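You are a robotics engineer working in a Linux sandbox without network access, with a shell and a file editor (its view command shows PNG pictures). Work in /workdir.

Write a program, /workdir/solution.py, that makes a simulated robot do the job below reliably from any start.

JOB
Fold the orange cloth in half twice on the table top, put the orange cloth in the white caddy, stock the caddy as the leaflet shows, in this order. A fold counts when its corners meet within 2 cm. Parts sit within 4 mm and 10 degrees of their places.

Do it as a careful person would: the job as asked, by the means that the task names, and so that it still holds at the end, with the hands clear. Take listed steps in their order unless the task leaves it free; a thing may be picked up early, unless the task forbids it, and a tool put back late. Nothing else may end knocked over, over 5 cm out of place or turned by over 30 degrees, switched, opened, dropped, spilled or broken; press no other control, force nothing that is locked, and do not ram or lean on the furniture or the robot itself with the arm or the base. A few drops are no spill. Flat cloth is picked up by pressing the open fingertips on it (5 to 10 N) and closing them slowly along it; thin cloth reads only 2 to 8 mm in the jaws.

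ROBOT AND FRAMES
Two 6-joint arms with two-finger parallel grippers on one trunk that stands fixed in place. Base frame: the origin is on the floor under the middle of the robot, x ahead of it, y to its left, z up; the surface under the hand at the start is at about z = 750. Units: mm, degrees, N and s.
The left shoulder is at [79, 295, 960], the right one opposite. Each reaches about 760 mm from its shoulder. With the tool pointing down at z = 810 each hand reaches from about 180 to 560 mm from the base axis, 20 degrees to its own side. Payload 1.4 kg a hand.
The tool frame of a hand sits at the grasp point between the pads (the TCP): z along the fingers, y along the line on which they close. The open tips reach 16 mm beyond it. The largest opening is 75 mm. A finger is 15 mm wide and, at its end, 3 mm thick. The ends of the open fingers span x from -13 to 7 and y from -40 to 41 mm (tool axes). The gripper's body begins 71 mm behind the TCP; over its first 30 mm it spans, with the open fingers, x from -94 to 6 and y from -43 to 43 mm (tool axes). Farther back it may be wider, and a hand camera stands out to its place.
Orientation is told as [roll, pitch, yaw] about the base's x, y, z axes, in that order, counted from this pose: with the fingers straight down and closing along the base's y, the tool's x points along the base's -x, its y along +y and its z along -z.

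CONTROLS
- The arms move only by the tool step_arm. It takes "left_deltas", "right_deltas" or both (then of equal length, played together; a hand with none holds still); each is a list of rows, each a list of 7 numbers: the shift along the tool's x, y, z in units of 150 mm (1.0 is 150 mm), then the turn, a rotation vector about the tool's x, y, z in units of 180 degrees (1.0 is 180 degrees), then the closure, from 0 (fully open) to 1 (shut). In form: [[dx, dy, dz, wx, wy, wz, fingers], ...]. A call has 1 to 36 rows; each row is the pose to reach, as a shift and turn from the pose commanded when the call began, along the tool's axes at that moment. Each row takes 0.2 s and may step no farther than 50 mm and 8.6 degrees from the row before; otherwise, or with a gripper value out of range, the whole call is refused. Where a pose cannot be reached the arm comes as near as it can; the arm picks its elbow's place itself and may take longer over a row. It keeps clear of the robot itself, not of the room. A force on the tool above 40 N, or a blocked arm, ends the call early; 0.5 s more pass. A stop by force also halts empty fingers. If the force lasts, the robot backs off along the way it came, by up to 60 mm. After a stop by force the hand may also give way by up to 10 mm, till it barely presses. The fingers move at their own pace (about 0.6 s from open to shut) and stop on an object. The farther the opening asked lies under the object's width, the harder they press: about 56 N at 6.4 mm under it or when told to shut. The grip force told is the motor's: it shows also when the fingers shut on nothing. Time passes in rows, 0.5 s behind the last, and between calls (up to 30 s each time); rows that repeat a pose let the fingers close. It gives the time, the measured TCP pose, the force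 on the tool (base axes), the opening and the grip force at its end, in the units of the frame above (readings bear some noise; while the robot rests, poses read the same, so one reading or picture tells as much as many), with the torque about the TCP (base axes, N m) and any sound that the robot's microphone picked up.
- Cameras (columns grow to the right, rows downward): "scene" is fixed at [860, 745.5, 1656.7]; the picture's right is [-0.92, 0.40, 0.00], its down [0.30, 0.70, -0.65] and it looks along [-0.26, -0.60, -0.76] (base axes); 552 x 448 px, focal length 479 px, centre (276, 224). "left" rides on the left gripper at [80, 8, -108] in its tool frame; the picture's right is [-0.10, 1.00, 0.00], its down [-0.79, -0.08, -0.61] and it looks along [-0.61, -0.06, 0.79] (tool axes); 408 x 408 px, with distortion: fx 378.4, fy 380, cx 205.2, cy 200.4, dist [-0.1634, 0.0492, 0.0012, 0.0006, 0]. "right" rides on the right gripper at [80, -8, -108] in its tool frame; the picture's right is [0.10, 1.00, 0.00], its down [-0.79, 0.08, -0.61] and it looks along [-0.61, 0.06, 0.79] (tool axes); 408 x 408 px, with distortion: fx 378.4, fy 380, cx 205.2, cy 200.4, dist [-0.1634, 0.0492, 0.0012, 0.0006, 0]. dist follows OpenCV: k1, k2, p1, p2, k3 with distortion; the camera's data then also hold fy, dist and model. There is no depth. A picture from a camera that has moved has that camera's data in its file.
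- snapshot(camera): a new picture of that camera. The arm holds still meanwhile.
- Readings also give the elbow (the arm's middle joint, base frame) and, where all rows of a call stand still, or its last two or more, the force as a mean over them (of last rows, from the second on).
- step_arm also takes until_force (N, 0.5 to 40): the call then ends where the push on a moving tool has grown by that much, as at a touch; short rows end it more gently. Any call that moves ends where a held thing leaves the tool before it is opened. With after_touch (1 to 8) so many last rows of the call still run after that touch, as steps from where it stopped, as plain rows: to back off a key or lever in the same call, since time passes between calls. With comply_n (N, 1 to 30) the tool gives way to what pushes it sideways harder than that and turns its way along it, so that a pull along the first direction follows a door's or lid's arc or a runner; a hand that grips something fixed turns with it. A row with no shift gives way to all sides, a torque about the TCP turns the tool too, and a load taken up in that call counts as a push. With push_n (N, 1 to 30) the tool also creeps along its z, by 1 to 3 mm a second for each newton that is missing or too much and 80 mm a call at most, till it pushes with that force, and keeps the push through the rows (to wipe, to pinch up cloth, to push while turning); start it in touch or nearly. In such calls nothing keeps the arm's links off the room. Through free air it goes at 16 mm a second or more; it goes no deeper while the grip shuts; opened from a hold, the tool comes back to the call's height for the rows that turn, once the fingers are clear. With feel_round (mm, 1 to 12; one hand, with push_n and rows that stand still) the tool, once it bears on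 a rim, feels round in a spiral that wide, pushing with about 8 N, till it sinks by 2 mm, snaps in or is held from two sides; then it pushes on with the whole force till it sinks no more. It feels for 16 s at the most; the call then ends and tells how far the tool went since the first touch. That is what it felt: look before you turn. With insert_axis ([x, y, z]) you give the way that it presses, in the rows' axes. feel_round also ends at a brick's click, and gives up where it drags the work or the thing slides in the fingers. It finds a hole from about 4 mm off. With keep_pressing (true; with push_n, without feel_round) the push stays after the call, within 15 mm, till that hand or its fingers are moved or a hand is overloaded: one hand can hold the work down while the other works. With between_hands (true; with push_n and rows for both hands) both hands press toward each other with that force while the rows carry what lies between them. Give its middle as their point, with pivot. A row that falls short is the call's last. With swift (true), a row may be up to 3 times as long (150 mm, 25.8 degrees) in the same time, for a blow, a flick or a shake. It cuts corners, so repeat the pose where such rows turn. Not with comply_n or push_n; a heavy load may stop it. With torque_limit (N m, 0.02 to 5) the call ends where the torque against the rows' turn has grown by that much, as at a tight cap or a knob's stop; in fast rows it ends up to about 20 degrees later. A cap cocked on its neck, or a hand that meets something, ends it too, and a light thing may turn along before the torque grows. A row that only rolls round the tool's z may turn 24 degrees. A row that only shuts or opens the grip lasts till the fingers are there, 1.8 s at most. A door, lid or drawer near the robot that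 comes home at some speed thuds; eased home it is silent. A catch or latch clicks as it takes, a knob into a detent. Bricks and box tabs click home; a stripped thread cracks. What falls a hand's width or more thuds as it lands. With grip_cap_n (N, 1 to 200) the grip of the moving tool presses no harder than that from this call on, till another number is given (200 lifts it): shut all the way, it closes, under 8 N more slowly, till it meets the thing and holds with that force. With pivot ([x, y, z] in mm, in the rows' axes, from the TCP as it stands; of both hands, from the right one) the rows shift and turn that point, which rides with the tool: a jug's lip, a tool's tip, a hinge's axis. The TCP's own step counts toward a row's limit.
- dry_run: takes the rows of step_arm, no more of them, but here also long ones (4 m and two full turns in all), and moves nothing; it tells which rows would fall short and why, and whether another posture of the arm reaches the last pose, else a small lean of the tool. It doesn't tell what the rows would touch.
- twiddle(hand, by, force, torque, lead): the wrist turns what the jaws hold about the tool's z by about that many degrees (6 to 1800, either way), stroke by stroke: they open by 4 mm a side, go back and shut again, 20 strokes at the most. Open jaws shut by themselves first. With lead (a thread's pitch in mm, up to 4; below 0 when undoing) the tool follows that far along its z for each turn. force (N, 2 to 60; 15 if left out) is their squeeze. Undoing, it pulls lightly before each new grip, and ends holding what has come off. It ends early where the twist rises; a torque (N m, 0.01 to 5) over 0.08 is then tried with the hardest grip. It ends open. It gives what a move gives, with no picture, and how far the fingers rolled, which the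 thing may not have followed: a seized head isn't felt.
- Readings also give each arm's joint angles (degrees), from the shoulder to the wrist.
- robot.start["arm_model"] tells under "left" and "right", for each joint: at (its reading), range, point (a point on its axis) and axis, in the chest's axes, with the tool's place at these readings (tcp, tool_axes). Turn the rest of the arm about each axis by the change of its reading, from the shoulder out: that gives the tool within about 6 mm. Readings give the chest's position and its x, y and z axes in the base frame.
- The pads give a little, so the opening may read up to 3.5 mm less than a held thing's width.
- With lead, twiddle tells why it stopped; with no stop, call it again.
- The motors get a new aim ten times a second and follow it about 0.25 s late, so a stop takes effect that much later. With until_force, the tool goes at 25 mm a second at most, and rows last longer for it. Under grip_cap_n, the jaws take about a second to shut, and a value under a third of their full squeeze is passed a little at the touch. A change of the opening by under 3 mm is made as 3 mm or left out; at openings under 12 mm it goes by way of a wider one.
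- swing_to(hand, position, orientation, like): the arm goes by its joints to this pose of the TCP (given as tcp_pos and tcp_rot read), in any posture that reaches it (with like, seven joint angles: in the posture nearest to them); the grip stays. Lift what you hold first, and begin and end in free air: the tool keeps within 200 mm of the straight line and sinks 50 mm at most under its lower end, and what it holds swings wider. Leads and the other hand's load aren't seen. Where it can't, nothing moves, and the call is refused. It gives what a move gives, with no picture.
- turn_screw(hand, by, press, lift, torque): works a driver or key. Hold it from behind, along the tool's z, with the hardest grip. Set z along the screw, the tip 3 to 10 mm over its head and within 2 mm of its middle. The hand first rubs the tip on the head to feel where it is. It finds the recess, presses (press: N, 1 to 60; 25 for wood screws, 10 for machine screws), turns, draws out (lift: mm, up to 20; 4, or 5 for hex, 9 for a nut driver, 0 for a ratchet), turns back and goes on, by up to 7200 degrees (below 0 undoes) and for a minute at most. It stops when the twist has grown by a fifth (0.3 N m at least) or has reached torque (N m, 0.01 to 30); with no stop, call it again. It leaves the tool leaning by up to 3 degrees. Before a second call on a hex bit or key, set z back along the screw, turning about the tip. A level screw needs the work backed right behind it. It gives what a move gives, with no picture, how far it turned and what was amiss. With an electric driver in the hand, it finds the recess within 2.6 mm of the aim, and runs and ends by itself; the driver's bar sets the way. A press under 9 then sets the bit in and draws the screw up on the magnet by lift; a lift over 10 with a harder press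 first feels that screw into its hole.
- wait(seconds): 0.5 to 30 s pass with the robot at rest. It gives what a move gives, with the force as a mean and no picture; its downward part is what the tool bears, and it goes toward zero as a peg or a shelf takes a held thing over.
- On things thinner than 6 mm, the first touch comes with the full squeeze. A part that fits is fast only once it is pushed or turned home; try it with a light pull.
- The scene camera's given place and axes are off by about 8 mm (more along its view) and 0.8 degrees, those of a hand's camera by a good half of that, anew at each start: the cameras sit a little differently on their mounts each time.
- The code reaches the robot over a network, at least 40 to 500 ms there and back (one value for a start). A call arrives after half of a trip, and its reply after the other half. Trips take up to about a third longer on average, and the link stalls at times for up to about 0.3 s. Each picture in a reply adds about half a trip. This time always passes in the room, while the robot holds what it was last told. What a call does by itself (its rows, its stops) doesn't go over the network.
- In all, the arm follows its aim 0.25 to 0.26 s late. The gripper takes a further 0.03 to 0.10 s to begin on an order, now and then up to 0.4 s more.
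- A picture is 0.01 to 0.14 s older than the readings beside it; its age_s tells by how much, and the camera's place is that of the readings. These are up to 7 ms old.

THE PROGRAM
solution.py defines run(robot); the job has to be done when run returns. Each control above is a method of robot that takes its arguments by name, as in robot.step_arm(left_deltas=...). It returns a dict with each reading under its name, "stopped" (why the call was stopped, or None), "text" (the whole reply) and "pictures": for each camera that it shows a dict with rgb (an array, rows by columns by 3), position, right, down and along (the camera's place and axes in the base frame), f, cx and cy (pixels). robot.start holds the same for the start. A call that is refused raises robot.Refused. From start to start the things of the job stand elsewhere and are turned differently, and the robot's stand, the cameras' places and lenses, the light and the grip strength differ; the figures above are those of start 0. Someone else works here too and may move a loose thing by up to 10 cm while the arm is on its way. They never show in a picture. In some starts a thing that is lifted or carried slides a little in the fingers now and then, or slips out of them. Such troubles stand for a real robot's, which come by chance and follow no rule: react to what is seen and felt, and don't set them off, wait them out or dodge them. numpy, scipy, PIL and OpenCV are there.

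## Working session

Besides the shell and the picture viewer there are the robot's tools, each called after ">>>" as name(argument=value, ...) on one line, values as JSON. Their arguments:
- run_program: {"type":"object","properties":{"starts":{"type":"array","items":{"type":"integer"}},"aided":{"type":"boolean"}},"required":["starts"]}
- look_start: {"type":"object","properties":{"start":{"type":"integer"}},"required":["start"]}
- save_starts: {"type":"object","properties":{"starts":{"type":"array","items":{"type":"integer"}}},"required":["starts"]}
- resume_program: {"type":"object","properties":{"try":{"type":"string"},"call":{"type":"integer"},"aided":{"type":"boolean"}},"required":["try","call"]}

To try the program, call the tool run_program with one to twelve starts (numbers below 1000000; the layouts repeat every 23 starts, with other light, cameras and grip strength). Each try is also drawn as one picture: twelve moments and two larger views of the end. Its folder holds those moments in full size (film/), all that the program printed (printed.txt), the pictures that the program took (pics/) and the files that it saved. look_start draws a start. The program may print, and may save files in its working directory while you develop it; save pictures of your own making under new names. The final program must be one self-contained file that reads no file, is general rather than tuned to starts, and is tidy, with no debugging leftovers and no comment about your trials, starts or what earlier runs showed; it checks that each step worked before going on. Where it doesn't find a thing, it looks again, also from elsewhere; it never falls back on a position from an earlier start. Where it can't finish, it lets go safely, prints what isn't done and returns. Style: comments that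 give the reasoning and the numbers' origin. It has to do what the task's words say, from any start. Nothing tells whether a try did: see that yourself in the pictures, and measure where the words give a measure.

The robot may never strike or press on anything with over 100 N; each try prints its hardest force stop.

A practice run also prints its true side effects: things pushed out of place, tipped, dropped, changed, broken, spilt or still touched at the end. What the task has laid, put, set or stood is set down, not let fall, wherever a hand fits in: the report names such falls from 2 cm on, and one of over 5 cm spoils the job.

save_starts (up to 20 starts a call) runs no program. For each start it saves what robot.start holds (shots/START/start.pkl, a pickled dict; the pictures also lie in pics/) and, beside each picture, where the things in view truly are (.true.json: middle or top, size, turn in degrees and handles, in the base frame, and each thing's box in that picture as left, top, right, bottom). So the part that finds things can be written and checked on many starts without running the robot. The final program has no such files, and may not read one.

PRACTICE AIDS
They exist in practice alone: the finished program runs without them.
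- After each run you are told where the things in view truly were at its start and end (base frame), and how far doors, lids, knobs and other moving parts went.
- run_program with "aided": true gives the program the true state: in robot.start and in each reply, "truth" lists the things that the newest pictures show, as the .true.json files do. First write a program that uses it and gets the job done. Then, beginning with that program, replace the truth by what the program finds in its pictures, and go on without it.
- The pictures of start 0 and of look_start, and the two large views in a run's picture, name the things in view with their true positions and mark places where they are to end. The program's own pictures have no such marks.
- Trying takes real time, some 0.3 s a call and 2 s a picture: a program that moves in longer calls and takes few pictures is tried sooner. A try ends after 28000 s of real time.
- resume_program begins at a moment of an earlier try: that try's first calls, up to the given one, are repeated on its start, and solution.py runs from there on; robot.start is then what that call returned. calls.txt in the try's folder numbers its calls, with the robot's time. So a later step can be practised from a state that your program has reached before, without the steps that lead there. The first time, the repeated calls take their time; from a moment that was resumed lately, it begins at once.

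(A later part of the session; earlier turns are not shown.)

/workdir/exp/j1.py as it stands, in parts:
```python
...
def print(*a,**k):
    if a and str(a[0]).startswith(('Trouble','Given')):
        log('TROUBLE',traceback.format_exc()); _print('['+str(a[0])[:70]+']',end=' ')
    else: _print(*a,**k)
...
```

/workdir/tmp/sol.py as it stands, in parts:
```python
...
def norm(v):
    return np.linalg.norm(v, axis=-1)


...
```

>>> run_program(starts=[2760,2761,2762,2763,2764,2765,2766,2767,2768,2769,2770,2771])

```text
start 2760: the program ran to its end; ended at 738 s after 355 calls; force stops 0; side effects: none; picture: runs/080_start2760/film.png
truly, at the start (base frame, mm): orange cloth middle [488.0, 83.0, 754.0], its own corners [[494.0, 257.0, 754.0], [314.0, 86.0, 753.0], [494.0, -81.0, 753.0], [648.0, 70.0, 753.0]], 97% lying open; white caddy top [723.0, 281.0, 754.0], turned -135.0 degrees; sealed blue spray middle [315.0, 48.0, 814.0], turned -55.0 degrees; small refill bottle middle [352.0, -32.0, 800.0], turned -54.0 degrees; small water bottle middle [290.0, -35.0, 800.0], turned -44.0 degrees; orange funnel middle [390.0, -91.0, 787.0], turned -54.0 degrees; neck brush middle [336.0, -130.0, 812.0], turned -54.0 degrees; kit board middle [329.0, -55.0, 769.0], turned -144.0 degrees; wiping cloth middle [429.0, -272.0, 760.0], its own corners [[439.0, -219.0, 753.0], [548.0, -248.0, 753.0], [481.0, -316.0, 760.0], [297.0, -264.0, 767.0]], 65% lying open; sponge middle [580.0, -99.0, 766.0]; label middle [635.0, -262.0, 751.0], turned -45.0 degrees; small funnel middle [665.0, -7.0, 784.0], turned -45.0 degrees; label middle [659.0, -238.0, 751.0], turned -45.0 degrees; bottle carton lid middle [569.0, -457.0, 878.0], turned to -0.0 degrees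 (shut 0.0, open 150.0); label backing card middle [665.0, -268.0, 750.0], turned -45.0 degrees; black spray button middle [740.0, -101.0, 863.0], slid to -0.0 (shut 0.0, open 6.0)
truly, at the end (base frame, mm): orange cloth middle [724.0, 295.0, 767.0], its own corners [[713.0, 377.0, 763.0], [719.0, 377.0, 769.0], [705.0, 369.0, 774.0], [716.0, 377.0, 757.0]], 26% lying open; white caddy top [733.0, 286.0, 754.0], turned -134.0 degrees; sealed blue spray middle [890.0, 267.0, 812.0], turned 37.0 degrees; small refill bottle middle [856.0, 233.0, 798.0], turned -158.0 degrees; small water bottle middle [821.0, 195.0, 798.0], turned 161.0 degrees; orange funnel middle [830.0, 119.0, 781.0], turned 116.0 degrees; neck brush middle [751.0, 124.0, 810.0], turned 37.0 degrees; bottle carton lid middle [569.0, -457.0, 878.0], turned to -0.0 degrees (shut 0.0, open 150.0); wiping cloth middle [429.0, -272.0, 760.0], its own corners [[439.0, -219.0, 753.0], [548.0, -248.0, 753.0], [481.0, -316.0, 760.0], [297.0, -264.0, 767.0]], 65% lying open; bottle carton middle [576.0, -449.0, 814.0], turned -45.0 degrees
truly, parts that move: bottle carton lid turns from 0 (shut) to 150 (open) degrees: -0 at the start, -0 to -0 on the way, -0 at the end; black spray button slides from 0 (shut) to 6 (open) mm: -0 at the start, -0 to -0 on the way, -0 at the end; white spray button slides from 0 (shut) to 6 (open) mm: -0 at the start, -0 to -0 on the way, -0 at the end
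Trouble: the funnel does not sit in its hole
Trouble: no hand can take the lying funnel
Trouble: no room can be made around the funnel
Trouble: no hand can take the lying funnel
Trouble: no room can be made around the funnel
Trouble: no hand can take the lying funnel
Trouble: no hand can take the lying funnel
Trouble: no room can be made around the funnel
Trouble: no hand can take the lying funnel
Trouble: no room can be made around the funnel
Trouble: no hand can take the lying funnel
Trouble: no room can be made around the funnel
Not done: funnel in its hole

start 2761: the program ran to its end; ended at 587 s after 297 calls; force stops 0; side effects: none; picture: runs/080_start2761/film.png
truly, at the start (base frame, mm): orange cloth middle [502.0, 28.0, 754.0], its own corners [[510.0, 202.0, 754.0], [327.0, 34.0, 753.0], [505.0, -136.0, 753.0], [661.0, 13.0, 753.0]], 98% lying open; table top top [885.0, -34.0, 750.0], turned -45.0 degrees; white caddy top [723.0, 210.0, 754.0], turned -135.0 degrees; sealed blue spray middle [275.0, -134.0, 814.0], turned 153.0 degrees; small refill bottle middle [352.0, -98.0, 800.0], turned -96.0 degrees; small water bottle middle [310.0, -10.0, 794.0], turned 64.0 degrees; orange funnel middle [417.0, -164.0, 787.0], turned -45.0 degrees; neck brush middle [370.0, -211.0, 812.0], turned -45.0 degrees; wiping cloth middle [429.0, -343.0, 760.0], its own corners [[439.0, -290.0, 753.0], [548.0, -319.0, 753.0], [480.0, -387.0, 760.0], [297.0, -335.0, 767.0]], 65% lying open; bottle carton lid middle [569.0, -527.0, 878.0], turned to -0.0 degrees (shut 0.0, open 150.0); kit board middle [351.0, -138.0, 769.0], turned -135.0 degrees; bottle carton middle [576.0, -520.0, 814.0], turned -45.0 degrees; sponge middle [580.0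, -170.0, 766.0]; small funnel middle [665.0, -78.0, 784.0], turned -45.0 degrees
truly, at the end (base frame, mm): orange cloth middle [686.0, 176.0, 768.0], its own corners [[685.0, 257.0, 763.0], [690.0, 257.0, 767.0], [683.0, 256.0, 772.0], [684.0, 257.0, 757.0]], 25% lying open; table top top [885.0, -34.0, 750.0], turned -45.0 degrees; white caddy top [715.0, 190.0, 754.0], turned -140.0 degrees; sealed blue spray middle [869.0, 154.0, 812.0], turned -123.0 degrees; small refill bottle middle [832.0, 123.0, 798.0], turned 102.0 degrees; small water bottle middle [793.0, 91.0, 798.0], turned -108.0 degrees; orange funnel middle [750.0, 54.0, 785.0], turned 126.0 degrees; neck brush middle [715.0, 26.0, 810.0], turned -5.0 degrees; wiping cloth middle [429.0, -343.0, 760.0], its own corners [[439.0, -290.0, 753.0], [548.0, -319.0, 753.0], [480.0, -387.0, 760.0], [297.0, -335.0, 767.0]], 65% lying open; bottle carton lid middle [569.0, -527.0, 878.0], turned to -0.0 degrees (shut 0.0, open 150.0); bottle carton middle [576.0, -520.0, 814.0], turned -45.0 degrees; kit board middle [352.0, -138.0, 769.0], turned -135.0 degrees
truly, parts that move: bottle carton lid turns from 0 (shut) to 150 (open) degrees: -0 at the start, -0 to -0 on the way, -0 at the end; black spray button slides from 0 (shut) to 6 (open) mm: -0 at the start, -0 to -0 on the way, -0 at the end
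The job is done.

start 2762: the program ran to its end; ended at 576 s after 283 calls; force stops 0; side effects: none; picture: runs/080_start2762/film.png
truly, at the start (base frame, mm): orange cloth middle [500.0, 116.0, 754.0], its own corners [[505.0, 290.0, 754.0], [326.0, 118.0, 753.0], [507.0, -48.0, 753.0], [660.0, 104.0, 753.0]], 97% lying open; white caddy top [723.0, 281.0, 754.0], turned -135.0 degrees; sealed blue spray middle [324.0, -83.0, 814.0], turned -50.0 degrees; small refill bottle middle [266.0, -46.0, 800.0], turned -121.0 degrees; small water bottle middle [306.0, -7.0, 800.0], turned -50.0 degrees; orange funnel middle [310.0, 51.0, 781.0], turned 35.0 degrees; neck brush middle [368.0, -138.0, 812.0], turned -50.0 degrees; kit board middle [354.0, -64.0, 769.0], turned -140.0 degrees; wiping cloth middle [429.0, -272.0, 760.0], its own corners [[439.0, -219.0, 753.0], [548.0, -249.0, 753.0], [480.0, -316.0, 760.0], [297.0, -264.0, 767.0]], 65% lying open; sponge middle [580.0, -99.0, 766.0]; small funnel middle [665.0, -7.0, 784.0], turned -45.0 degrees
truly, at the end (base frame, mm): orange cloth middle [721.0, 294.0, 767.0], its own corners [[717.0, 373.0, 763.0], [717.0, 374.0, 769.0], [696.0, 371.0, 773.0], [718.0, 380.0, 757.0]], 27% lying open; white caddy top [725.0, 290.0, 754.0], turned -133.0 degrees; sealed blue spray middle [883.0, 273.0, 812.0], turned 22.0 degrees; small refill bottle middle [849.0, 237.0, 798.0], turned -92.0 degrees; small water bottle middle [814.0, 202.0, 798.0], turned 116.0 degrees; orange funnel middle [775.0, 160.0, 785.0], turned 45.0 degrees; neck brush middle [745.0, 128.0, 810.0], turned -3.0 degrees; bottle carton lid middle [569.0, -457.0, 878.0], turned to -0.0 degrees (shut 0.0, open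 150.0); wiping cloth middle [429.0, -272.0, 760.0], its own corners [[439.0, -219.0, 753.0], [548.0, -249.0, 753.0], [480.0, -316.0, 760.0], [297.0, -264.0, 767.0]], 65% lying open; bottle carton middle [576.0, -449.0, 814.0], turned -45.0 degrees
truly, parts that move: bottle carton lid turns from 0 (shut) to 150 (open) degrees: -0 at the start, -0 to -0 on the way, -0 at the end; black spray button slides from 0 (shut) to 6 (open) mm: -0 at the start, -0 to -0 on the way, -0 at the end; white spray button slides from 0 (shut) to 6 (open) mm: -0 at the start, -0 to -0 on the way, -0 at the end
The job is done.

start 2763: the program ran to its end; ended at 537 s after 261 calls; force stops 0; side effects: none; picture: runs/080_start2763/film.png
truly, at the start (base frame, mm): orange cloth middle [499.0, -54.0, 754.0], its own corners [[489.0, 120.0, 754.0], [325.0, -67.0, 753.0], [520.0, -217.0, 753.0], [659.0, -52.0, 753.0]], 98% lying open; white caddy top [723.0, 139.0, 754.0], turned -135.0 degrees; sealed blue spray middle [354.0, -176.0, 814.0], turned -60.0 degrees; small refill bottle middle [260.0, -170.0, 800.0], turned -151.0 degrees; small water bottle middle [335.0, -119.0, 800.0], turned 18.0 degrees; orange funnel middle [386.0, -241.0, 787.0], turned -60.0 degrees; neck brush middle [329.0, -274.0, 812.0], turned -60.0 degrees; kit board middle [330.0, -199.0, 769.0], turned -150.0 degrees; wiping cloth middle [429.0, -414.0, 760.0], its own corners [[439.0, -360.0, 753.0], [548.0, -390.0, 753.0], [480.0, -458.0, 760.0], [297.0, -405.0, 767.0]], 65% lying open; sponge middle [580.0, -240.0, 766.0]; small funnel middle [665.0, -148.0, 784.0], turned -45.0 degrees; label middle [635.0, -404.0, 751.0], turned -45.0 degrees; black spray button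 middle [740.0, -243.0, 863.0], slid to -0.0 (shut 0.0, open 6.0); label middle [659.0, -380.0, 751.0], turned -45.0 degrees; sprayer middle [740.0, -243.0, 806.0], turned -5.0 degrees; label backing card middle [665.0, -410.0, 750.0], turned -45.0 degrees
truly, at the end (base frame, mm): orange cloth middle [714.0, 146.0, 768.0], its own corners [[719.0, 216.0, 761.0], [711.0, 235.0, 763.0], [713.0, 232.0, 770.0], [713.0, 219.0, 757.0]], 27% lying open; white caddy top [724.0, 136.0, 754.0], turned -136.0 degrees; sealed blue spray middle [881.0, 110.0, 812.0], turned -57.0 degrees; small refill bottle middle [846.0, 77.0, 798.0], turned 28.0 degrees; small water bottle middle [809.0, 42.0, 798.0], turned -157.0 degrees; orange funnel middle [768.0, 3.0, 785.0], turned 121.0 degrees; neck brush middle [737.0, -27.0, 810.0], turned -19.0 degrees; wiping cloth middle [429.0, -414.0, 760.0], its own corners [[439.0, -360.0, 753.0], [548.0, -390.0, 753.0], [480.0, -458.0, 760.0], [297.0, -405.0, 767.0]], 65% lying open; kit board middle [331.0, -199.0, 769.0], turned -150.0 degrees; bottle carton lid middle [569.0, -598.0, 878.0], turned to -0.0 degrees (shut 0.0, open 150.0); bottle carton middle [576.0, -590.0, 814.0], turned -45.0 degrees
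truly, parts that move: black spray button slides from 0 (shut) to 6 (open) mm: -0 at the start, -0 to -0 on the way, -0 at the end; bottle carton lid turns from 0 (shut) to 150 (open) degrees: -0 at the start, -0 to -0 on the way, -0 at the end; white spray button slides from 0 (shut) to 6 (open) mm: -0 at the start, -0 to -0 on the way, -0 at the end
The job is done.

start 2764: the program ran to its end; ended at 634 s after 330 calls; force stops 0; side effects: none; picture: runs/080_start2764/film.png
truly, at the start (base frame, mm): orange cloth middle [479.0, -25.0, 754.0], its own corners [[483.0, 149.0, 754.0], [305.0, -25.0, 753.0], [487.0, -190.0, 753.0], [639.0, -36.0, 753.0]], 97% lying open; white caddy top [688.0, 175.0, 754.0], turned -135.0 degrees; sealed blue spray middle [271.0, -231.0, 814.0], turned -171.0 degrees; small refill bottle middle [380.0, -70.0, 771.0], turned 67.0 degrees; small water bottle middle [293.0, -160.0, 800.0], turned -35.0 degrees; orange funnel middle [374.0, -209.0, 787.0], turned -44.0 degrees; neck brush middle [328.0, -256.0, 812.0], turned -44.0 degrees; kit board middle [308.0, -184.0, 769.0], turned -134.0 degrees; wiping cloth middle [394.0, -378.0, 760.0], its own corners [[404.0, -325.0, 753.0], [512.0, -354.0, 753.0], [445.0, -422.0, 760.0], [262.0, -370.0, 767.0]], 65% lying open; sponge middle [545.0, -205.0, 766.0]; label middle [599.0, -369.0, 751.0], turned -45.0 degrees; label middle [623.0, -344.0, 751.0], turned -45.0 degrees; small funnel middle [629.0, -113.0, 784.0], turned -45.0 degrees; bottle carton lid middle [533.0, -563.0, 878.0], turned to -0.0 degrees (shut 0.0, open 150.0); label backing card middle [629.0, -375.0, 750.0], turned -45.0 degrees; black spray button middle [705.0, -207.0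, 863.0], slid to -0.0 (shut 0.0, open 6.0)
truly, at the end (base frame, mm): orange cloth middle [701.0, 179.0, 767.0], its own corners [[706.0, 255.0, 762.0], [698.0, 266.0, 765.0], [709.0, 264.0, 773.0], [707.0, 251.0, 757.0]], 27% lying open; white caddy top [689.0, 163.0, 754.0], turned -138.0 degrees; sealed blue spray middle [846.0, 134.0, 812.0], turned 17.0 degrees; small refill bottle middle [809.0, 101.0, 798.0], turned -130.0 degrees; small water bottle middle [771.0, 66.0, 798.0], turned 146.0 degrees; orange funnel middle [729.0, 29.0, 785.0], turned 124.0 degrees; neck brush middle [696.0, 0.0, 810.0], turned 1.0 degrees; wiping cloth middle [394.0, -378.0, 760.0], its own corners [[404.0, -325.0, 753.0], [512.0, -354.0, 753.0], [445.0, -422.0, 760.0], [262.0, -370.0, 767.0]], 65% lying open; bottle carton lid middle [533.0, -563.0, 878.0], turned to -0.0 degrees (shut 0.0, open 150.0); kit board middle [313.0, -184.0, 769.0], turned -132.0 degrees; bottle carton middle [541.0, -555.0, 814.0], turned -45.0 degrees
truly, parts that move: bottle carton lid turns from 0 (shut) to 150 (open) degrees: -0 at the start, -0 to -0 on the way, -0 at the end; black spray button slides from 0 (shut) to 6 (open) mm: -0 at the start, -0 to -0 on the way, -0 at the end; white spray button slides from 0 (shut) to 6 (open) mm: -0 at the start, -0 to -0 on the way, -0 at the end
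The job is done.

start 2765: the program ran to its end; ended at 800 s after 426 calls; force stops 0; side effects: none; picture: runs/080_start2765/film.png
truly, at the start (base frame, mm): orange cloth middle [558.0, 140.0, 754.0], its own corners [[559.0, 314.0, 754.0], [383.0, 138.0, 753.0], [567.0, -24.0, 753.0], [717.0, 130.0, 753.0]], 96% lying open; table top top [920.0, 72.0, 750.0], turned -45.0 degrees; white caddy top [759.0, 316.0, 754.0], turned -135.0 degrees; sealed blue spray middle [339.0, -68.0, 814.0], turned -49.0 degrees; small refill bottle middle [432.0, 66.0, 768.0], turned -51.0 degrees; small water bottle middle [283.0, 43.0, 794.0], turned 125.0 degrees; orange funnel middle [480.0, -43.0, 781.0], turned 58.0 degrees; neck brush middle [383.0, -123.0, 812.0], turned -49.0 degrees; kit board middle [370.0, -49.0, 769.0], turned -139.0 degrees; bottle carton lid middle [604.0, -421.0, 878.0], turned to -0.0 degrees (shut 0.0, open 150.0); wiping cloth middle [465.0, -237.0, 760.0], its own corners [[475.0, -183.0, 753.0], [583.0, -213.0, 753.0], [516.0, -281.0, 760.0], [332.0, -229.0, 767.0]], 65% lying open; bottle carton middle [612.0, -413.0, 814.0], turned -45.0 degrees; sponge middle [615.0, -63.0, 766.0]
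truly, at the end (base frame, mm): orange cloth middle [745.0, 305.0, 768.0], its own corners [[742.0, 385.0, 763.0], [740.0, 385.0, 768.0], [743.0, 385.0, 774.0], [743.0, 385.0, 757.0]], 25% lying open; table top top [920.0, 72.0, 750.0], turned -45.0 degrees; white caddy top [773.0, 312.0, 754.0], turned -136.0 degrees; sealed blue spray middle [930.0, 286.0, 812.0], turned -27.0 degrees; small refill bottle middle [894.0, 252.0, 798.0], turned 169.0 degrees; small water bottle middle [856.0, 217.0, 798.0], turned 139.0 degrees; orange funnel middle [815.0, 179.0, 785.0], turned -38.0 degrees; neck brush middle [784.0, 149.0, 810.0], turned -13.0 degrees; bottle carton lid middle [604.0, -421.0, 878.0], turned to -0.0 degrees (shut 0.0, open 150.0); wiping cloth middle [465.0, -237.0, 760.0], its own corners [[475.0, -183.0, 753.0], [583.0, -213.0, 753.0], [516.0, -281.0, 760.0], [332.0, -229.0, 767.0]], 65% lying open
truly, parts that move: bottle carton lid turns from 0 (shut) to 150 (open) degrees: -0 at the start, -0 to -0 on the way, -0 at the end; black spray button slides from 0 (shut) to 6 (open) mm: -0 at the start, -0 to -0 on the way, -0 at the end; white spray button slides from 0 (shut) to 6 (open) mm: -0 at the start, -0 to -0 on the way, -0 at the end
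Trouble: the left hand was stopped on its way: stopped in row 6 (left hand): the held thing left the tool; the commanded pose is now the measured one
Trouble: the left hand was stopped on its way: stopped in row 7 (left hand): the held thing left the tool; the commanded pose is now the measured one
Trouble: the right hand was stopped on its way: stopped in row 8 (right hand): the arm was blocked; the commanded pose is now the measured one
Trouble: no hand can take the refill bottle and set it down
Trouble: no room can be made around the refill bottle
Trouble: the funnel does not sit in its hole
The job is done.

start 2766: the program ran to its end; ended at 690 s after 307 calls; force stops 0; side effects: none; picture: runs/080_start2766/film.png
truly, at the start (base frame, mm): orange cloth middle [478.0, -71.0, 754.0], its own corners [[350.0, 47.0, 754.0], [361.0, -201.0, 753.0], [605.0, -175.0, 753.0], [592.0, 41.0, 753.0]], 98% lying open; white caddy top [513.0, 210.0, 754.0], turned -90.0 degrees; sealed blue spray middle [421.0, -174.0, 770.0], turned -22.0 degrees; small refill bottle middle [478.0, -268.0, 800.0], turned 135.0 degrees; small water bottle middle [395.0, -330.0, 800.0], turned -136.0 degrees; orange funnel middle [543.0, -312.0, 787.0], turned -12.0 degrees; neck brush middle [529.0, -376.0, 812.0], turned -12.0 degrees; kit board middle [474.0, -325.0, 769.0], turned -102.0 degrees; white caddy middle [541.0, 210.0, 768.0], turned -90.0 degrees
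truly, at the end (base frame, mm): orange cloth middle [516.0, 223.0, 767.0], its own corners [[455.0, 278.0, 763.0], [445.0, 272.0, 767.0], [452.0, 269.0, 774.0], [456.0, 277.0, 757.0]], 27% lying open; white caddy top [519.0, 206.0, 754.0], turned -91.0 degrees; sealed blue spray middle [647.0, 299.0, 812.0], turned -55.0 degrees; small refill bottle middle [646.0, 249.0, 798.0], turned -136.0 degrees; small water bottle middle [645.0, 198.0, 798.0], turned -44.0 degrees; orange funnel middle [644.0, 142.0, 785.0], turned 41.0 degrees; neck brush middle [642.0, 98.0, 810.0], turned 77.0 degrees; kit board middle [474.0, -325.0, 769.0], turned -102.0 degrees
truly, parts that move: black spray button slides from 0 (shut) to 6 (open) mm: -0 at the start, -0 to -0 on the way, -0 at the end; bottle carton lid turns from 0 (shut) to 150 (open) degrees: -0 at the start, -0 to -0 on the way, -0 at the end
The job is done.

start 2767: the program ran to its end; ended at 631 s after 339 calls; force stops 0; side effects: none; picture: runs/080_start2767/film.png
truly, at the start (base frame, mm): orange cloth middle [549.0, 127.0, 754.0], its own corners [[557.0, 301.0, 754.0], [375.0, 132.0, 753.0], [553.0, -38.0, 753.0], [708.0, 111.0, 753.0]], 98% lying open; table top top [920.0, 72.0, 750.0], turned -45.0 degrees; white caddy top [759.0, 316.0, 754.0], turned -135.0 degrees; sealed blue spray middle [251.0, -78.0, 766.0], turned 121.0 degrees; small refill bottle middle [365.0, -24.0, 800.0], turned 66.0 degrees; small water bottle middle [318.0, 21.0, 800.0], turned 43.0 degrees; orange funnel middle [461.0, -35.0, 787.0], turned 46.0 degrees; neck brush middle [389.0, -107.0, 812.0], turned -59.0 degrees; bottle carton lid middle [604.0, -421.0, 878.0], turned to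 -0.0 degrees (shut 0.0, open 150.0); wiping cloth middle [465.0, -237.0, 760.0], its own corners [[475.0, -184.0, 753.0], [583.0, -213.0, 753.0], [516.0, -281.0, 760.0], [332.0, -229.0, 767.0]], 65% lying open; kit board middle [388.0, -32.0, 769.0], turned -149.0 degrees; bottle carton middle [612.0, -414.0, 814.0], turned -45.0 degrees
truly, at the end (base frame, mm): orange cloth middle [739.0, 302.0, 767.0], its own corners [[739.0, 381.0, 763.0], [734.0, 384.0, 768.0], [732.0, 379.0, 774.0], [734.0, 384.0, 757.0]], 26% lying open; table top top [920.0, 72.0, 750.0], turned -45.0 degrees; white caddy top [760.0, 316.0, 754.0], turned -136.0 degrees; sealed blue spray middle [916.0, 291.0, 812.0], turned 15.0 degrees; small refill bottle middle [880.0, 257.0, 798.0], turned 91.0 degrees; small water bottle middle [843.0, 223.0, 798.0], turned 154.0 degrees; orange funnel middle [803.0, 183.0, 785.0], turned 95.0 degrees; neck brush middle [771.0, 153.0, 810.0], turned 29.0 degrees; bottle carton lid middle [604.0, -421.0, 878.0], turned to -0.0 degrees (shut 0.0, open 150.0); wiping cloth middle [465.0, -237.0, 760.0], its own corners [[475.0, -184.0, 753.0], [583.0, -213.0, 753.0], [516.0, -281.0, 760.0], [332.0, -229.0, 767.0]], 65% lying open; bottle carton middle [612.0, -414.0, 814.0], turned -45.0 degrees
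truly, parts that move: bottle carton lid turns from 0 (shut) to 150 (open) degrees: -0 at the start, -0 to -0 on the way, -0 at the end; black spray button slides from 0 (shut) to 6 (open) mm: -0 at the start, -0 to -0 on the way, -0 at the end; white spray button slides from 0 (shut) to 6 (open) mm: -0 at the start, -0 to -0 on the way, -0 at the end
The job is done.

start 2768: the program ran to its end; ended at 578 s after 256 calls; force stops 0; side effects: none; picture: runs/080_start2768/film.png
truly, at the start (base frame, mm): orange cloth middle [515.0, 10.0, 754.0], its own corners [[518.0, 184.0, 754.0], [340.0, 11.0, 753.0], [523.0, -154.0, 753.0], [674.0, -1.0, 753.0]], 97% lying open; table top top [885.0, -34.0, 750.0], turned -45.0 degrees; white caddy top [723.0, 210.0, 754.0], turned -135.0 degrees; sealed blue spray middle [287.0, -175.0, 814.0], turned -39.0 degrees; small refill bottle middle [338.0, -135.0, 800.0], turned -66.0 degrees; small water bottle middle [273.0, -100.0, 800.0], turned 128.0 degrees; orange funnel middle [458.0, -160.0, 781.0], turned -48.0 degrees; neck brush middle [340.0, -220.0, 812.0], turned -39.0 degrees; kit board middle [313.0, -150.0, 769.0], turned -129.0 degrees; wiping cloth middle [429.0, -343.0, 760.0], its own corners [[439.0, -290.0, 753.0], [548.0, -319.0, 753.0], [480.0, -387.0, 760.0], [297.0, -335.0, 767.0]], 65% lying open; sponge middle [580.0, -170.0, 766.0]; label middle [635.0, -333.0, 751.0], turned -45.0 degrees; bottle carton lid middle [569.0, -527.0, 878.0], turned to -0.0 degrees (shut 0.0, open 150.0); label middle [659.0, -309.0, 751.0], turned -45.0 degrees; small funnel middle [665.0, -78.0, 784.0], turned -45.0 degrees; label backing card middle [665.0, -339.0, 750.0], turned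 -45.0 degrees
truly, at the end (base frame, mm): orange cloth middle [740.0, 252.0, 768.0], its own corners [[721.0, 333.0, 763.0], [735.0, 327.0, 768.0], [727.0, 322.0, 775.0], [726.0, 336.0, 757.0]], 27% lying open; table top top [885.0, -34.0, 750.0], turned -45.0 degrees; white caddy top [727.0, 225.0, 754.0], turned -132.0 degrees; sealed blue spray middle [885.0, 211.0, 812.0], turned -31.0 degrees; small refill bottle middle [852.0, 174.0, 798.0], turned 123.0 degrees; small water bottle middle [818.0, 137.0, 798.0], turned -40.0 degrees; orange funnel middle [781.0, 96.0, 785.0], turned 163.0 degrees; neck brush middle [750.0, 63.0, 810.0], turned 9.0 degrees; wiping cloth middle [429.0, -343.0, 760.0], its own corners [[439.0, -290.0, 753.0], [548.0, -319.0, 753.0], [480.0, -387.0, 760.0], [297.0, -335.0, 767.0]], 65% lying open; bottle carton lid middle [569.0, -527.0, 878.0], turned to -0.0 degrees (shut 0.0, open 150.0); kit board middle [314.0, -150.0, 769.0], turned -128.0 degrees; bottle carton middle [576.0, -520.0, 814.0], turned -45.0 degrees
truly, parts that move: bottle carton lid turns from 0 (shut) to 150 (open) degrees: -0 at the start, -0 to -0 on the way, -0 at the end; black spray button slides from 0 (shut) to 6 (open) mm: -0 at the start, -0 to -0 on the way, -0 at the end; white spray button slides from 0 (shut) to 6 (open) mm: -0 at the start, -0 to -0 on the way, -0 at the end
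The job is done.

start 2769: the program ran to its end; ended at 1425 s after 880 calls; force stops 0; side effects: none; picture: runs/080_start2769/film.png
truly, at the start (base frame, mm): orange cloth middle [517.0, 29.0, 754.0], its own corners [[529.0, 202.0, 754.0], [343.0, 37.0, 753.0], [517.0, -136.0, 753.0], [676.0, 10.0, 753.0]], 98% lying open; white caddy top [723.0, 210.0, 754.0], turned -135.0 degrees; sealed blue spray middle [203.0, -200.0, 765.0], turned -42.0 degrees; small refill bottle middle [307.0, -188.0, 800.0], turned -32.0 degrees; small water bottle middle [320.0, -59.0, 800.0], turned -45.0 degrees; orange funnel middle [456.0, -165.0, 781.0], turned 49.0 degrees; neck brush middle [353.0, -208.0, 812.0], turned -45.0 degrees; wiping cloth middle [429.0, -343.0, 760.0], its own corners [[440.0, -290.0, 753.0], [548.0, -319.0, 753.0], [481.0, -387.0, 760.0], [297.0, -335.0, 767.0]], 65% lying open; kit board middle [334.0, -136.0, 769.0], turned -135.0 degrees; bottle carton lid middle [569.0, -527.0, 878.0], turned to -0.0 degrees (shut 0.0, open 150.0); bottle carton middle [576.0, -519.0, 814.0], turned -45.0 degrees; sponge middle [580.0, -169.0, 766.0]; small funnel middle [665.0, -78.0, 784.0], turned -45.0 degrees
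truly, at the end (base frame, mm): orange cloth middle [700.0, 197.0, 768.0], its own corners [[706.0, 272.0, 762.0], [694.0, 283.0, 766.0], [710.0, 279.0, 771.0], [709.0, 267.0, 757.0]], 27% lying open; white caddy top [722.0, 207.0, 754.0], turned -137.0 degrees; sealed blue spray middle [879.0, 180.0, 812.0], turned -140.0 degrees; small refill bottle middle [843.0, 146.0, 798.0], turned 56.0 degrees; small water bottle middle [806.0, 112.0, 798.0], turned -39.0 degrees; orange funnel middle [751.0, 125.0, 792.0], turned -55.0 degrees; neck brush middle [315.0, -104.0, 763.0], turned -87.0 degrees; wiping cloth middle [429.0, -343.0, 760.0], its own corners [[440.0, -290.0, 753.0], [548.0, -319.0, 753.0], [481.0, -387.0, 760.0], [297.0, -335.0, 767.0]], 65% lying open; bottle carton lid middle [569.0, -527.0, 878.0], turned to -0.0 degrees (shut 0.0, open 150.0); bottle carton middle [576.0, -519.0, 814.0], turned -45.0 degrees; kit board middle [335.0, -136.0, 769.0], turned -135.0 degrees
truly, parts that move: bottle carton lid turns from 0 (shut) to 150 (open) degrees: -0 at the start, -0 to -0 on the way, -0 at the end; black spray button slides from 0 (shut) to 6 (open) mm: -0 at the start, -0 to -0 on the way, -0 at the end; white spray button slides from 0 (shut) to 6 (open) mm: -0 at the start, -0 to -0 on the way, -0 at the end
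Trouble: the spray does not enter its hole
Trouble: the right arm cannot reach [444.  51. 885.]
Trouble: no hand can take the lying funnel
Trouble: no room can be made around the funnel
Trouble: no hand can take the lying funnel
Trouble: no room can be made around the funnel
Trouble: no hand can take the lying funnel
Trouble: the right arm cannot reach [442.  96. 869.]
Trouble: the hand cannot set the brush down as it holds it
Trouble: the brush could not be gripped
Trouble: the brush could not be gripped
Trouble: the brush could not be gripped
Trouble: the brush could not be gripped
Trouble: no hand can take the lying funnel
Trouble: no room can be made around the funnel
Trouble: no hand can take the lying funnel
Trouble: no room can be made around the funnel
Trouble: no hand can take the lying funnel
Trouble: no room can be made around the funnel
Trouble: the brush could not be gripped
Trouble: the brush could not be gripped
Trouble: the brush could not be gripped
Trouble: the brush could not be gripped
Trouble: the brush could not be gripped
Trouble: the brush could not be gripped
Not done: funnel in its hole, brush in its hole

start 2770: the program ran to its end; ended at 652 s after 337 calls; force stops 0; side effects: none; picture: runs/080_start2770/film.png
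truly, at the start (base frame, mm): orange cloth middle [516.0, 102.0, 754.0], its own corners [[508.0, 276.0, 754.0], [342.0, 92.0, 753.0], [534.0, -61.0, 753.0], [676.0, 101.0, 753.0]], 97% lying open; white caddy top [723.0, 281.0, 754.0], turned -135.0 degrees; sealed blue spray middle [275.0, -187.0, 765.0], turned -35.0 degrees; small refill bottle middle [409.0, 40.0, 771.0], turned -29.0 degrees; small water bottle middle [253.0, -29.0, 800.0], turned 119.0 degrees; orange funnel middle [413.0, -80.0, 787.0], turned -35.0 degrees; neck brush middle [375.0, -135.0, 812.0], turned -35.0 degrees; kit board middle [343.0, -66.0, 769.0], turned -125.0 degrees; wiping cloth middle [429.0, -272.0, 760.0], its own corners [[439.0, -219.0, 753.0], [548.0, -248.0, 753.0], [481.0, -316.0, 760.0], [297.0, -264.0, 767.0]], 65% lying open; sponge middle [580.0, -99.0, 766.0]; label middle [635.0, -262.0, 751.0], turned -45.0 degrees; bottle carton lid middle [569.0, -457.0, 878.0], turned to -0.0 degrees (shut 0.0, open 150.0); label middle [659.0, -238.0, 751.0], turned -45.0 degrees; small funnel middle [665.0, -7.0, 784.0], turned -45.0 degrees; label backing card middle [665.0, -268.0, 750.0], turned -45.0 degrees; black spray button middle [740.0, -101.0, 863.0], slid to -0.0 (shut 0.0, open 6.0)
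truly, at the end (base frame, mm): orange cloth middle [715.0, 278.0, 768.0], its own corners [[718.0, 357.0, 763.0], [708.0, 359.0, 767.0], [712.0, 359.0, 773.0], [719.0, 357.0, 757.0]], 25% lying open; white caddy top [726.0, 275.0, 754.0], turned -137.0 degrees; sealed blue spray middle [882.0, 248.0, 812.0], turned 15.0 degrees; small refill bottle middle [846.0, 215.0, 798.0], turned -168.0 degrees; small water bottle middle [810.0, 180.0, 798.0], turned 165.0 degrees; orange funnel middle [768.0, 141.0, 785.0], turned 80.0 degrees; neck brush middle [736.0, 112.0, 810.0], turned 0.0 degrees; bottle carton lid middle [569.0, -457.0, 878.0], turned to -0.0 degrees (shut 0.0, open 150.0); wiping cloth middle [429.0, -272.0, 760.0], its own corners [[439.0, -219.0, 753.0], [548.0, -248.0, 753.0], [481.0, -316.0, 760.0], [297.0, -264.0, 767.0]], 65% lying open; bottle carton middle [576.0, -449.0, 814.0], turned -45.0 degrees
truly, parts that move: bottle carton lid turns from 0 (shut) to 150 (open) degrees: -0 at the start, -0 to -0 on the way, -0 at the end; black spray button slides from 0 (shut) to 6 (open) mm: -0 at the start, -0 to -0 on the way, -0 at the end; white spray button slides from 0 (shut) to 6 (open) mm: -0 at the start, -0 to -0 on the way, -0 at the end
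The job is done.

start 2771: the program ran to its end; ended at 932 s after 478 calls; force stops 0; side effects: none; picture: runs/080_start2771/film.png
truly, at the start (base frame, mm): orange cloth middle [515.0, 10.0, 754.0], its own corners [[518.0, 184.0, 754.0], [340.0, 11.0, 753.0], [523.0, -154.0, 753.0], [674.0, -1.0, 753.0]], 97% lying open; white caddy top [723.0, 210.0, 754.0], turned -135.0 degrees; sealed blue spray middle [201.0, -201.0, 765.0], turned -36.0 degrees; small refill bottle middle [344.0, -117.0, 800.0], turned -44.0 degrees; small water bottle middle [272.0, -90.0, 800.0], turned -44.0 degrees; orange funnel middle [334.0, -37.0, 781.0], turned -57.0 degrees; neck brush middle [345.0, -216.0, 812.0], turned -44.0 degrees; kit board middle [325.0, -143.0, 769.0], turned -134.0 degrees; wiping cloth middle [429.0, -343.0, 760.0], its own corners [[439.0, -290.0, 753.0], [548.0, -319.0, 753.0], [480.0, -387.0, 760.0], [297.0, -335.0, 767.0]], 65% lying open; sponge middle [580.0, -170.0, 766.0]; small funnel middle [665.0, -78.0, 784.0], turned -45.0 degrees; label middle [635.0, -333.0, 751.0], turned -45.0 degrees; label middle [659.0, -309.0, 751.0], turned -45.0 degrees
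truly, at the end (base frame, mm): orange cloth middle [733.0, 227.0, 771.0], its own corners [[733.0, 298.0, 763.0], [725.0, 305.0, 769.0], [737.0, 308.0, 769.0], [731.0, 300.0, 757.0]], 24% lying open; white caddy top [726.0, 212.0, 754.0], turned -135.0 degrees; sealed blue spray middle [883.0, 190.0, 812.0], turned 56.0 degrees; small refill bottle middle [848.0, 155.0, 798.0], turned 178.0 degrees; small water bottle middle [813.0, 120.0, 798.0], turned -130.0 degrees; orange funnel middle [774.0, 80.0, 785.0], turned -47.0 degrees; neck brush middle [742.0, 49.0, 810.0], turned -2.0 degrees; wiping cloth middle [429.0, -343.0, 760.0], its own corners [[439.0, -290.0, 753.0], [548.0, -319.0, 753.0], [480.0, -387.0, 760.0], [297.0, -335.0, 767.0]], 65% lying open; bottle carton lid middle [569.0, -527.0, 878.0], turned to -0.0 degrees (shut 0.0, open 150.0); bottle carton middle [576.0, -520.0, 814.0], turned -45.0 degrees; kit board middle [327.0, -143.0, 769.0], turned -134.0 degrees
truly, parts that move: bottle carton lid turns from 0 (shut) to 150 (open) degrees: -0 at the start, -0 to -0 on the way, -0 at the end; black spray button slides from 0 (shut) to 6 (open) mm: -0 at the start, -0 to -0 on the way, -0 at the end; white spray button slides from 0 (shut) to 6 (open) mm: -0 at the start, -0 to -0 on the way, -0 at the end
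Trouble: the cloth could not be slid to the table's edge
The job is done.
```

```bash
cd /workdir; cat > tmp/ends.py <<'E'
import numpy as np
D={
2760:([[713,377,763],[719,377,769],[705,369,774],[716,377,757]],(733,286,-134)),
2761:([[685,257,763],[690,257,767],[683,256,772],[684,257,757]],(715,190,-140)),
2762:([[717,373,763],[717,374,769],[696,371,773],[718,380,757]],(725,290,-133)),
2763:([[719,216,761],[711,235,763],[713,232,770],[713,219,757]],(724,136,-136)),
2764:([[706,255,762],[698,266,765],[709,264,773],[707,251,757]],(689,163,-138)),
2765:([[742,385,763],[740,385,768],[743,385,774],[743,385,757]],(773,312,-136)),
2766:([[455,278,763],[445,272,767],[452,269,774],[456,277,757]],(519,206,-91)),
2767:([[739,381,763],[734,384,768],[732,379,774],[734,384,757]],(760,316,-136)),
2768:([[721,333,763],[735,327,768],[727,322,775],[726,336,757]],(727,225,-132)),
2769:([[706,272,762],[694,283,766],[710,279,771],[709,267,757]],(722,207,-137)),
2770:([[718,357,763],[708,359,767],[712,359,773],[719,357,757]],(726,275,-137)),
2771:([[733,298,763],[725,305,769],[737,308,769],[731,300,757]],(726,212,-135)),
}
for s,(P,c) in D.items():
    P=np.array(P,float); a=np.radians(c[2]); ex=np.array([np.cos(a),np.sin(a)]); ey=np.array([-ex[1],ex[0]])
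    L=np.c_[(P[:,:2]-c[:2])@ex,(P[:,:2]-c[:2])@ey,P[:,2]-750]
    d=np.linalg.norm(L[:,None,:2]-L[:,:2],axis=-1)
    print(s,s%23,L.round().astype(int).tolist(),'max',round(d.max(),1),[round(d[i,j]) for i in range(4) for j in range(i+1,4)])
E
python tmp/ends.py; cat src/80_stock.py; ls runs/080_start2760 runs/080_start2760/pics | tail -60
```

```text
2760 0 [[-52, -78, 13], [-56, -73, 19], [-40, -78, 24], [-54, -75, 7]] max 16.1 [6, 11, 3, 16, 3, 14]
2761 1 [[-20, -71, 13], [-24, -67, 17], [-18, -71, 22], [-19, -71, 7]] max 7.1 [5, 2, 1, 7, 6, 1]
2762 2 [[-55, -62, 13], [-56, -63, 19], [-39, -76, 23], [-61, -66, 7]] max 23.8 [1, 21, 7, 21, 6, 24]
2763 3 [[-52, -61, 11], [-59, -80, 13], [-59, -77, 20], [-50, -67, 7]] max 20.6 [21, 17, 7, 4, 16, 13]
2764 4 [[-74, -57, 12], [-76, -71, 15], [-82, -62, 23], [-72, -53, 7]] max 17.5 [14, 9, 4, 11, 17, 13]
2765 5 [[-28, -74, 13], [-27, -75, 18], [-29, -73, 24], [-29, -73, 7]] max 3.0 [2, 1, 1, 3, 3, 0]
2766 6 [[-71, -65, 13], [-65, -75, 17], [-62, -68, 24], [-70, -64, 7]] max 12.1 [12, 9, 1, 8, 12, 9]
2767 7 [[-30, -61, 13], [-29, -67, 18], [-24, -65, 24], [-29, -67, 7]] max 7.3 [6, 7, 6, 5, 0, 5]
2768 8 [[-76, -77, 13], [-81, -62, 18], [-72, -65, 25], [-82, -75, 7]] max 15.2 [15, 13, 6, 9, 13, 14]
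2769 9 [[-33, -58, 12], [-31, -75, 16], [-40, -61, 21], [-31, -53, 7]] max 21.9 [16, 8, 6, 16, 22, 12]
2770 10 [[-50, -65, 13], [-44, -74, 17], [-47, -71, 23], [-51, -65, 7]] max 11.2 [10, 6, 1, 4, 11, 7]
2771 11 [[-66, -56, 13], [-65, -66, 19], [-76, -60, 19], [-66, -59, 7]] max 12.4 [11, 11, 3, 12, 8, 10]


# ------------------------------------------------------------------ stocking the caddy

CADDY_MIDDLE = vec(0, (TRAY_BACK + BLOCK_BACK) / 2, 0)
CADDY_WEIGHT = vec(0, 70, 0)    # about where it bears: the block and the bottles are the heavy end
# The caddy's way (x, y, turn) in the room's frame. It is turned near the edge, where its corners,
# 177 from its middle, clear the things behind the strip.
TURNING = vec((90, 140, 0), (150, 108, -35), (190, 108, -60))


def at_height_of(pose, other, above):
    """A pose moved straight up or down to `above` mm over another."""
    return at_height(pose[0], other[0][2] + above), pose[1]


class Stocking:
    """The holes are beyond the reach of an upright hand. So the caddy is drawn to the place where the
    cloth lay, with its holes toward the parts, and is put back afterwards."""

    def __init__(self, kit):
        self.kit, self.survey, self.room = kit, kit.survey, kit.room
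        self.home = None    # where the caddy was taken from

    def spot(self):
        """The caddy's middle and turn in the room's frame."""
        place, axes = relative(self.room.frame, self.survey.caddy)
        return np.r_[(place + axes @ CADDY_MIDDLE)[:2], heading(axes[:, 0])]

    def pose(self, spots):
        axes = self.room.frame[1] @ about(Z, spots[..., 2])
        return self.room.at(spots[..., 0], spots[..., 1]) - axes @ CADDY_MIDDLE, axes

    def seat(self, part, caddy=None):
        """Where a part's foot belongs."""
        return carried(caddy or self.survey.caddy, vec(HOLE_X[self.kit.parts.index(part)], HOLE_Y, BLOCK_TOP - HOLE_DEPTH))

    def follow(self):
        for part in self.kit.seated:
            self.kit.note(part, (self.seat(part), np.eye(3)))

    def locate(self, arm):
        """Looks for the caddy around where it is thought to be."""
        views = []
        for attempt in range(4):
            views.append(self.survey.look(arm, self.survey.caddy_corners(), 320 + 50 * attempt, earlier=views))
            view = views[-1].without(self.kit.balls())
            if self.survey.see_caddy(view, 30):
                return self.follow()
            score, spot = spot_caddy(view)    # someone may have moved it
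            if score > 0.58 or attempt == 1:
                self.survey.guess(self.survey.CADDY, spot if score > 0.58 else self.survey.x[self.survey.CADDY],
                                  np.diag(vec(20, 20, 6) ** 2))
                self.follow()
                if self.survey.see_caddy(views[-1].without(self.kit.balls()), 48):
                    return self.follow()
        raise Trouble("the caddy was lost from sight")

    def wall_grip(self, spots):
        """The arm and the grip on one of the tray's walls, in the caddy's frame, that suit the whole way."""
        side = CADDY_HALF - WALL / 2
        walls = np.array([*[(s * side, y, 90) for s in (-1, 1) for y in range(-75, 60, 20)],
                          *[(x, TRAY_BACK + WALL / 2, 0) for x in range(-100, 101, 25)]])
        grips = grid(range(len(walls)), (0, 180), range(-35, 46, 5))
        walls = walls[grips[:, 0].astype(int)]
        # The fingertips end 4 mm above the tray's floor.
        local = placed(np.c_[walls[:, :2], np.full(len(walls), TRAY_FLOOR + 7)], tool(walls[:, 2] + grips[:, 1], grips[:, 2]))
        riders = [part.name for part in self.kit.seated]
        # Drawn along a line that passes far from its weight, the caddy twists the soft wrist and stays behind.
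        poses = self.pose(spots)
        steps = np.einsum("ni,nij->nj", np.diff(poses[0] + poses[1] @ CADDY_WEIGHT, axis=0), poses[1][1:])
        levers = np.cross(local[0][:, None] - CADDY_WEIGHT, unit(steps))[..., 2]
        best = (np.inf, None, None)
        for arm in self.kit.arms:
            rooms = np.min([joint_room(arm.joints(compose(self.pose(spot), local))) for spot in spots], 0)
            tried = np.argsort(-rooms.min(1))[:150]
            costs = (np.maximum(20 - rooms[tried], 0) ** 2).sum(1) / 100 + 1000 * (rooms[tried].min(1) < 2)
            costs += ((levers[tried] / 60) ** 2).mean(1)
            but = ("caddy", self.room.other(arm).side)
            for i, spot in enumerate(spots):
                poses = compose(self.pose(spot), chosen(local, tried))
                costs += self.room.strain(arm, poses, 26, (*but, *riders, "cloth") if i else but) / (len(spots) if i else 1)
            if costs.min() < best[0]:
                best = costs.min(), arm, chosen(local, tried[costs.argmin()])
        if best[0] > 500:
            raise Trouble("no hand can draw the caddy")
        return best[1:]

    def draw(self, marks):
        """Slides the caddy through these spots by a wall of its tray."""
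        for attempt in range(3):
            way = np.vstack([self.spot(), marks])
            way[0, 2] = way[1, 2] + wrap(way[0, 2] - way[1, 2])
            spots = np.vstack([np.linspace(a, b, int(max(norm(b - a) / 25, 2)), endpoint=False)
                               for a, b in zip(way[:-1], way[1:])] + [way[-1]])
            arm, local = self.wall_grip(spots)
            self.room.park(self.room.other(arm))
            self.room.travel(arm, shifted(compose(self.survey.caddy, local), 55 * Z), opening=FULL_GAP)
            if not self.survey.see_caddy(self.survey.picture(arm).without(self.kit.balls()), 18):
                self.locate(arm)
                self.room.travel(arm, shifted(compose(self.survey.caddy, local), 55 * Z))
            self.home = self.spot() if self.home is None else self.home
            grasp = compose(self.survey.caddy, local)
            arm.move(shifted(grasp, 22 * Z), speed=100, opening=26)
            arm.move(grasp, speed=50)
            grip({arm: [0] * 2}, grip_cap_n=200)
            if 0.8 < arm.gap < 9 and apart(arm.pose, grasp)[0] < 7:
                path = [compose(self.pose(spot), local) for spot in spots[1:]]
                if not arm.move(*path, speed=70, free=False):
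                    for _ in range(2):    # the soft arm lags behind: pull on by as much
                        arm.move(path[-1], speed=40, free=False, onward=True)
                arm.relax()
            place, axes = compose(arm.pose, inverted(local))
            moved = compose((place, axes), inverted(self.survey.caddy))
            self.survey.guess(self.survey.CADDY, np.r_[place[:2], heading(axes[:, 0])], np.diag(vec(12, 12, 5) ** 2))
            self.follow()
            if "cloth" in self.room.things:
                self.room.things["cloth"][:, :2] = carried(moved, self.room.things["cloth"][:, :3])[:, :2]
            grip({arm: [24] * 2})
            arm.move(shifted(arm.pose, 20 * Z), shifted(arm.pose, 60 * Z), speed=100)
            self.locate(arm)
            off = self.spot() - marks[-1]
            if norm(off[:2]) < 24 + 8 * attempt and abs(wrap(off[2])) < 12:
                return
            # Go on with the mark after the one that it has got to.
            marks = marks[min(norm(way - self.spot()).argmin(), len(marks) - 1):]
        raise Trouble("the caddy could not be drawn to its place")

    def bring(self):
        # The parts' board reaches up to 140 mm to the left of the brush.
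        lefts = self.room.local(self.kit.balls()[:, :3])[:, 0] - self.kit.balls()[:, 3]
        limit = min(lefts.min() - 18, self.room.local(self.kit.parts[-1].pose[0])[0] - 140)
        self.draw(np.vstack([TURNING, (np.clip(limit - CADDY_HALF, 200, 300), 140, -90)]))

    def put_back(self):
        self.draw(np.vstack([TURNING[::-1], self.home]))

    def sight_seat(self, part, view, pose, guess, search):
        """A part's seat as this very picture shows it, which is free of the arm's errors; or None. It is
        within `search` mm of `guess`, and the part is at `pose`."""
        caddy, eye, seat = self.survey.caddy, view.pose[0], self.seat(part)
        points, tangents = caddy_edges((eye - caddy[0]) @ caddy[1], 3)
        points, tangents = carried(caddy, points), tangents @ caddy[1].T
        useful = (norm(points - seat - HOLE_DEPTH * Z) < 60) & ~part.covers(points, eye, pose)
        for other in self.kit.others(part):
            useful &= ~other.covers(points, eye)
        spots, steps = view.across(points, tangents)
        useful &= view.shows(spots)
        points, steps = points[useful], steps[useful]
        if len(points) < 15:
            return None
        white, shifts = view.tone.min(2), guess - seat + grid(*[range(-search, search + 1)] * 2, [0])
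        (du, dv), tried = slopes(white, 2.0), view.project(points + shifts[:, None])
        score = np.clip(pick(du, tried) * steps[:, 0] + pick(dv, tried) * steps[:, 1], -0.1, 0.4).sum(1)
        shift, image = shifts[score.argmax()], cv2.GaussianBlur(white, (0, 0), 0.9)
        for reach in (4, 2.5):
            found, weight = view.edges(image, view.project(points + shift), steps, reach, lambda d: d / 0.5)
            shift, miss, _ = robust_fit(lambda x: ((view.project(points + x) - found) * steps).sum(1) * weight,
                                        shift, reach / 3, (guess - seat, vec(search, search, 0.1) / 2))
        good = (weight > 0.4) & (abs(miss) < 1.2)
        return seat + shift if good.sum() > max(12, 0.35 * len(points)) else None

    def insert(self):
        """Sets the held part into its hole. Returns where the hole was seen."""
        kit, arm, part = self.kit, self.kit.arm, self.kit.part
        for back in (0, 65, 0):    # a hand that leans far sees the hole only from farther back
            pose = kit.setting(self.seat(part))
            aside = back * unit(at_height(compose(pose, self.survey.mounts[arm.side])[0] - self.seat(part), 0))
            self.room.travel(arm, shifted(pose, (HOLE_DEPTH + 40) * Z + aside), speed=170)
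            view = self.survey.picture(arm)
            kit.in_hand(view)
            foot = self.sight_seat(part, view, kit.held, self.seat(part), 12)
            if foot is not None:
                break
            if back:
                self.locate(arm)
        else:
            foot = self.seat(part)    # as the caddy was just seen from above
        if back:
            self.room.travel(arm, shifted(kit.setting(foot, pose), (HOLE_DEPTH + 40) * Z), speed=170)
        arm.move(shifted(kit.setting(foot, pose), (HOLE_DEPTH + 20) * Z), speed=50)
        felt = False
        for attempt in range(6):
            view = self.survey.picture(arm)
            kit.in_hand(view, felt)
            seen = self.sight_seat(part, view, kit.held, foot, 4)
            foot = foot if seen is None else seen
            pose = kit.setting(foot, pose)
            # After two misses the fault is not chance, and the places around are tried.
            self.hover(foot + (HOLE_DEPTH + 7) * Z + 2.5 * toward(90 * attempt) * (attempt > 1), pose)
            arm.move(at_height_of(arm.pose, pose, HOLE_DEPTH - 11), speed=25, free=False, onward=True)
            if (arm.pose[0] - pose[0])[2] < HOLE_DEPTH - 6:
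                # The hole leads now: go straight down from where it has put the hand, rocking if it jams.
                down = at_height_of(arm.pose, pose, -6)
                arm.move(down, speed=35, free=False, onward=True)
                for depth in (2, 8):
                    if (arm.pose[0] - pose[0])[2] > 4:
                        arm.move(*[shifted(down, 3 * toward(a) - depth * Z) for a in range(0, 400, 60)],
                                 shifted(down, -depth * Z), speed=30, free=False)
                if (arm.pose[0] - pose[0])[2] < 14:
                    return foot
            if (arm.pose[0] - pose[0])[2] > HOLE_DEPTH - 12:
                # It stands on the rim, which tells how deep it is in the grip.
                kit.holding(relative(arm.pose, (at_height(kit.held[0], foot[2] + HOLE_DEPTH - 1), kit.held[1])))
                felt = True
            arm.move(at_height_of(arm.pose, kit.setting(foot, pose), HOLE_DEPTH + 14), speed=40, free=False)
        raise Trouble(f"the {part.name} does not enter its hole")

    def hover(self, point, pose):
        """Brings the held part's foot from above to a point. The rim's chamfer catches it from 3 mm off,
        and the sticking joints scatter as much, so the hand comes down anew until it is well within."""
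        arm, drift = self.kit.arm, np.zeros(3)
        for attempt in range(12):
            aim = self.kit.setting(point - drift, pose)
            arm.move(shifted(aim, 13 * Z), aim, speed=45, free=False)
            miss = self.kit.held[0] - point
            if norm(miss[:2]) < 1.2 + 0.12 * attempt and miss[2] > -5:
                break
            drift += 0.6 * miss

    def sits(self, part, view, guess):
        """Whether a picture shows a part down in its hole; None if it cannot tell."""
        foot = self.sight_seat(part, view, (guess, np.eye(3)), guess, 3)
        foot = guess if foot is None else foot
        pose, share = part.fit(view, (foot, np.eye(3)), (1.5, 1.5, 12, 2, 2), self.kit.others(part), HOLE_DEPTH + 1)
        return None if share < 0 else share > SEEN and norm(pose[0] - foot) < 9

    def stock(self, part):
        kit = self.kit
        if kit.part is None:
            if part.pose is None:
                kit.find([part], 420)
            if norm((part.pose[0] - self.seat(part))[:2]) < 15 and part.upright:    # it has got there after all
                kit.seated.append(part)
                return self.follow()
            if not part.upright and not part.slim:
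                kit.clear(part)
            goals, heights = [(self.seat(part), np.eye(3))], (GRIP_HEIGHTS[part.name],)
            if not part.upright and kit.plan(part, goals, heights) is None:
                kit.lay_out(part, lambda: kit.plan(part, goals, heights))
            kit.take(part, goals, heights)
        foot = self.insert()
        if not self.sits(part, kit.release(), foot):
            kit.note(part, None)
            raise Trouble(f"the {part.name} does not sit in its hole")
        kit.seated.append(part)
        self.follow()
201_left.json
201_left.png
203_right.json
203_right.png
209_right.json
209_right.png
211_right.json
211_right.png
228_right.json
228_right.png
245_right.json
245_right.png
247_right.json
247_right.png
254_right.json
254_right.png
256_right.json
256_right.png
277_right.json
277_right.png
280_right.json
280_right.png
287_right.json
287_right.png
289_right.json
289_right.png
295_right.json
295_right.png
306_right.json
306_right.png
309_left.json
309_left.png
315_left.json
315_left.png
317_left.json
317_left.png
325_left.json
325_left.png
337_left.json
337_left.png
339_left.json
339_left.png
341_left.json
341_left.png
343_left.json
343_left.png
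350_left.json
350_left.png
352_left.json
352_left.png
364_left.json
364_left.png
384_left.json
384_left.png
387_left.json
387_left.png
389_left.json
389_left.png
401_left.json
401_left.png
```

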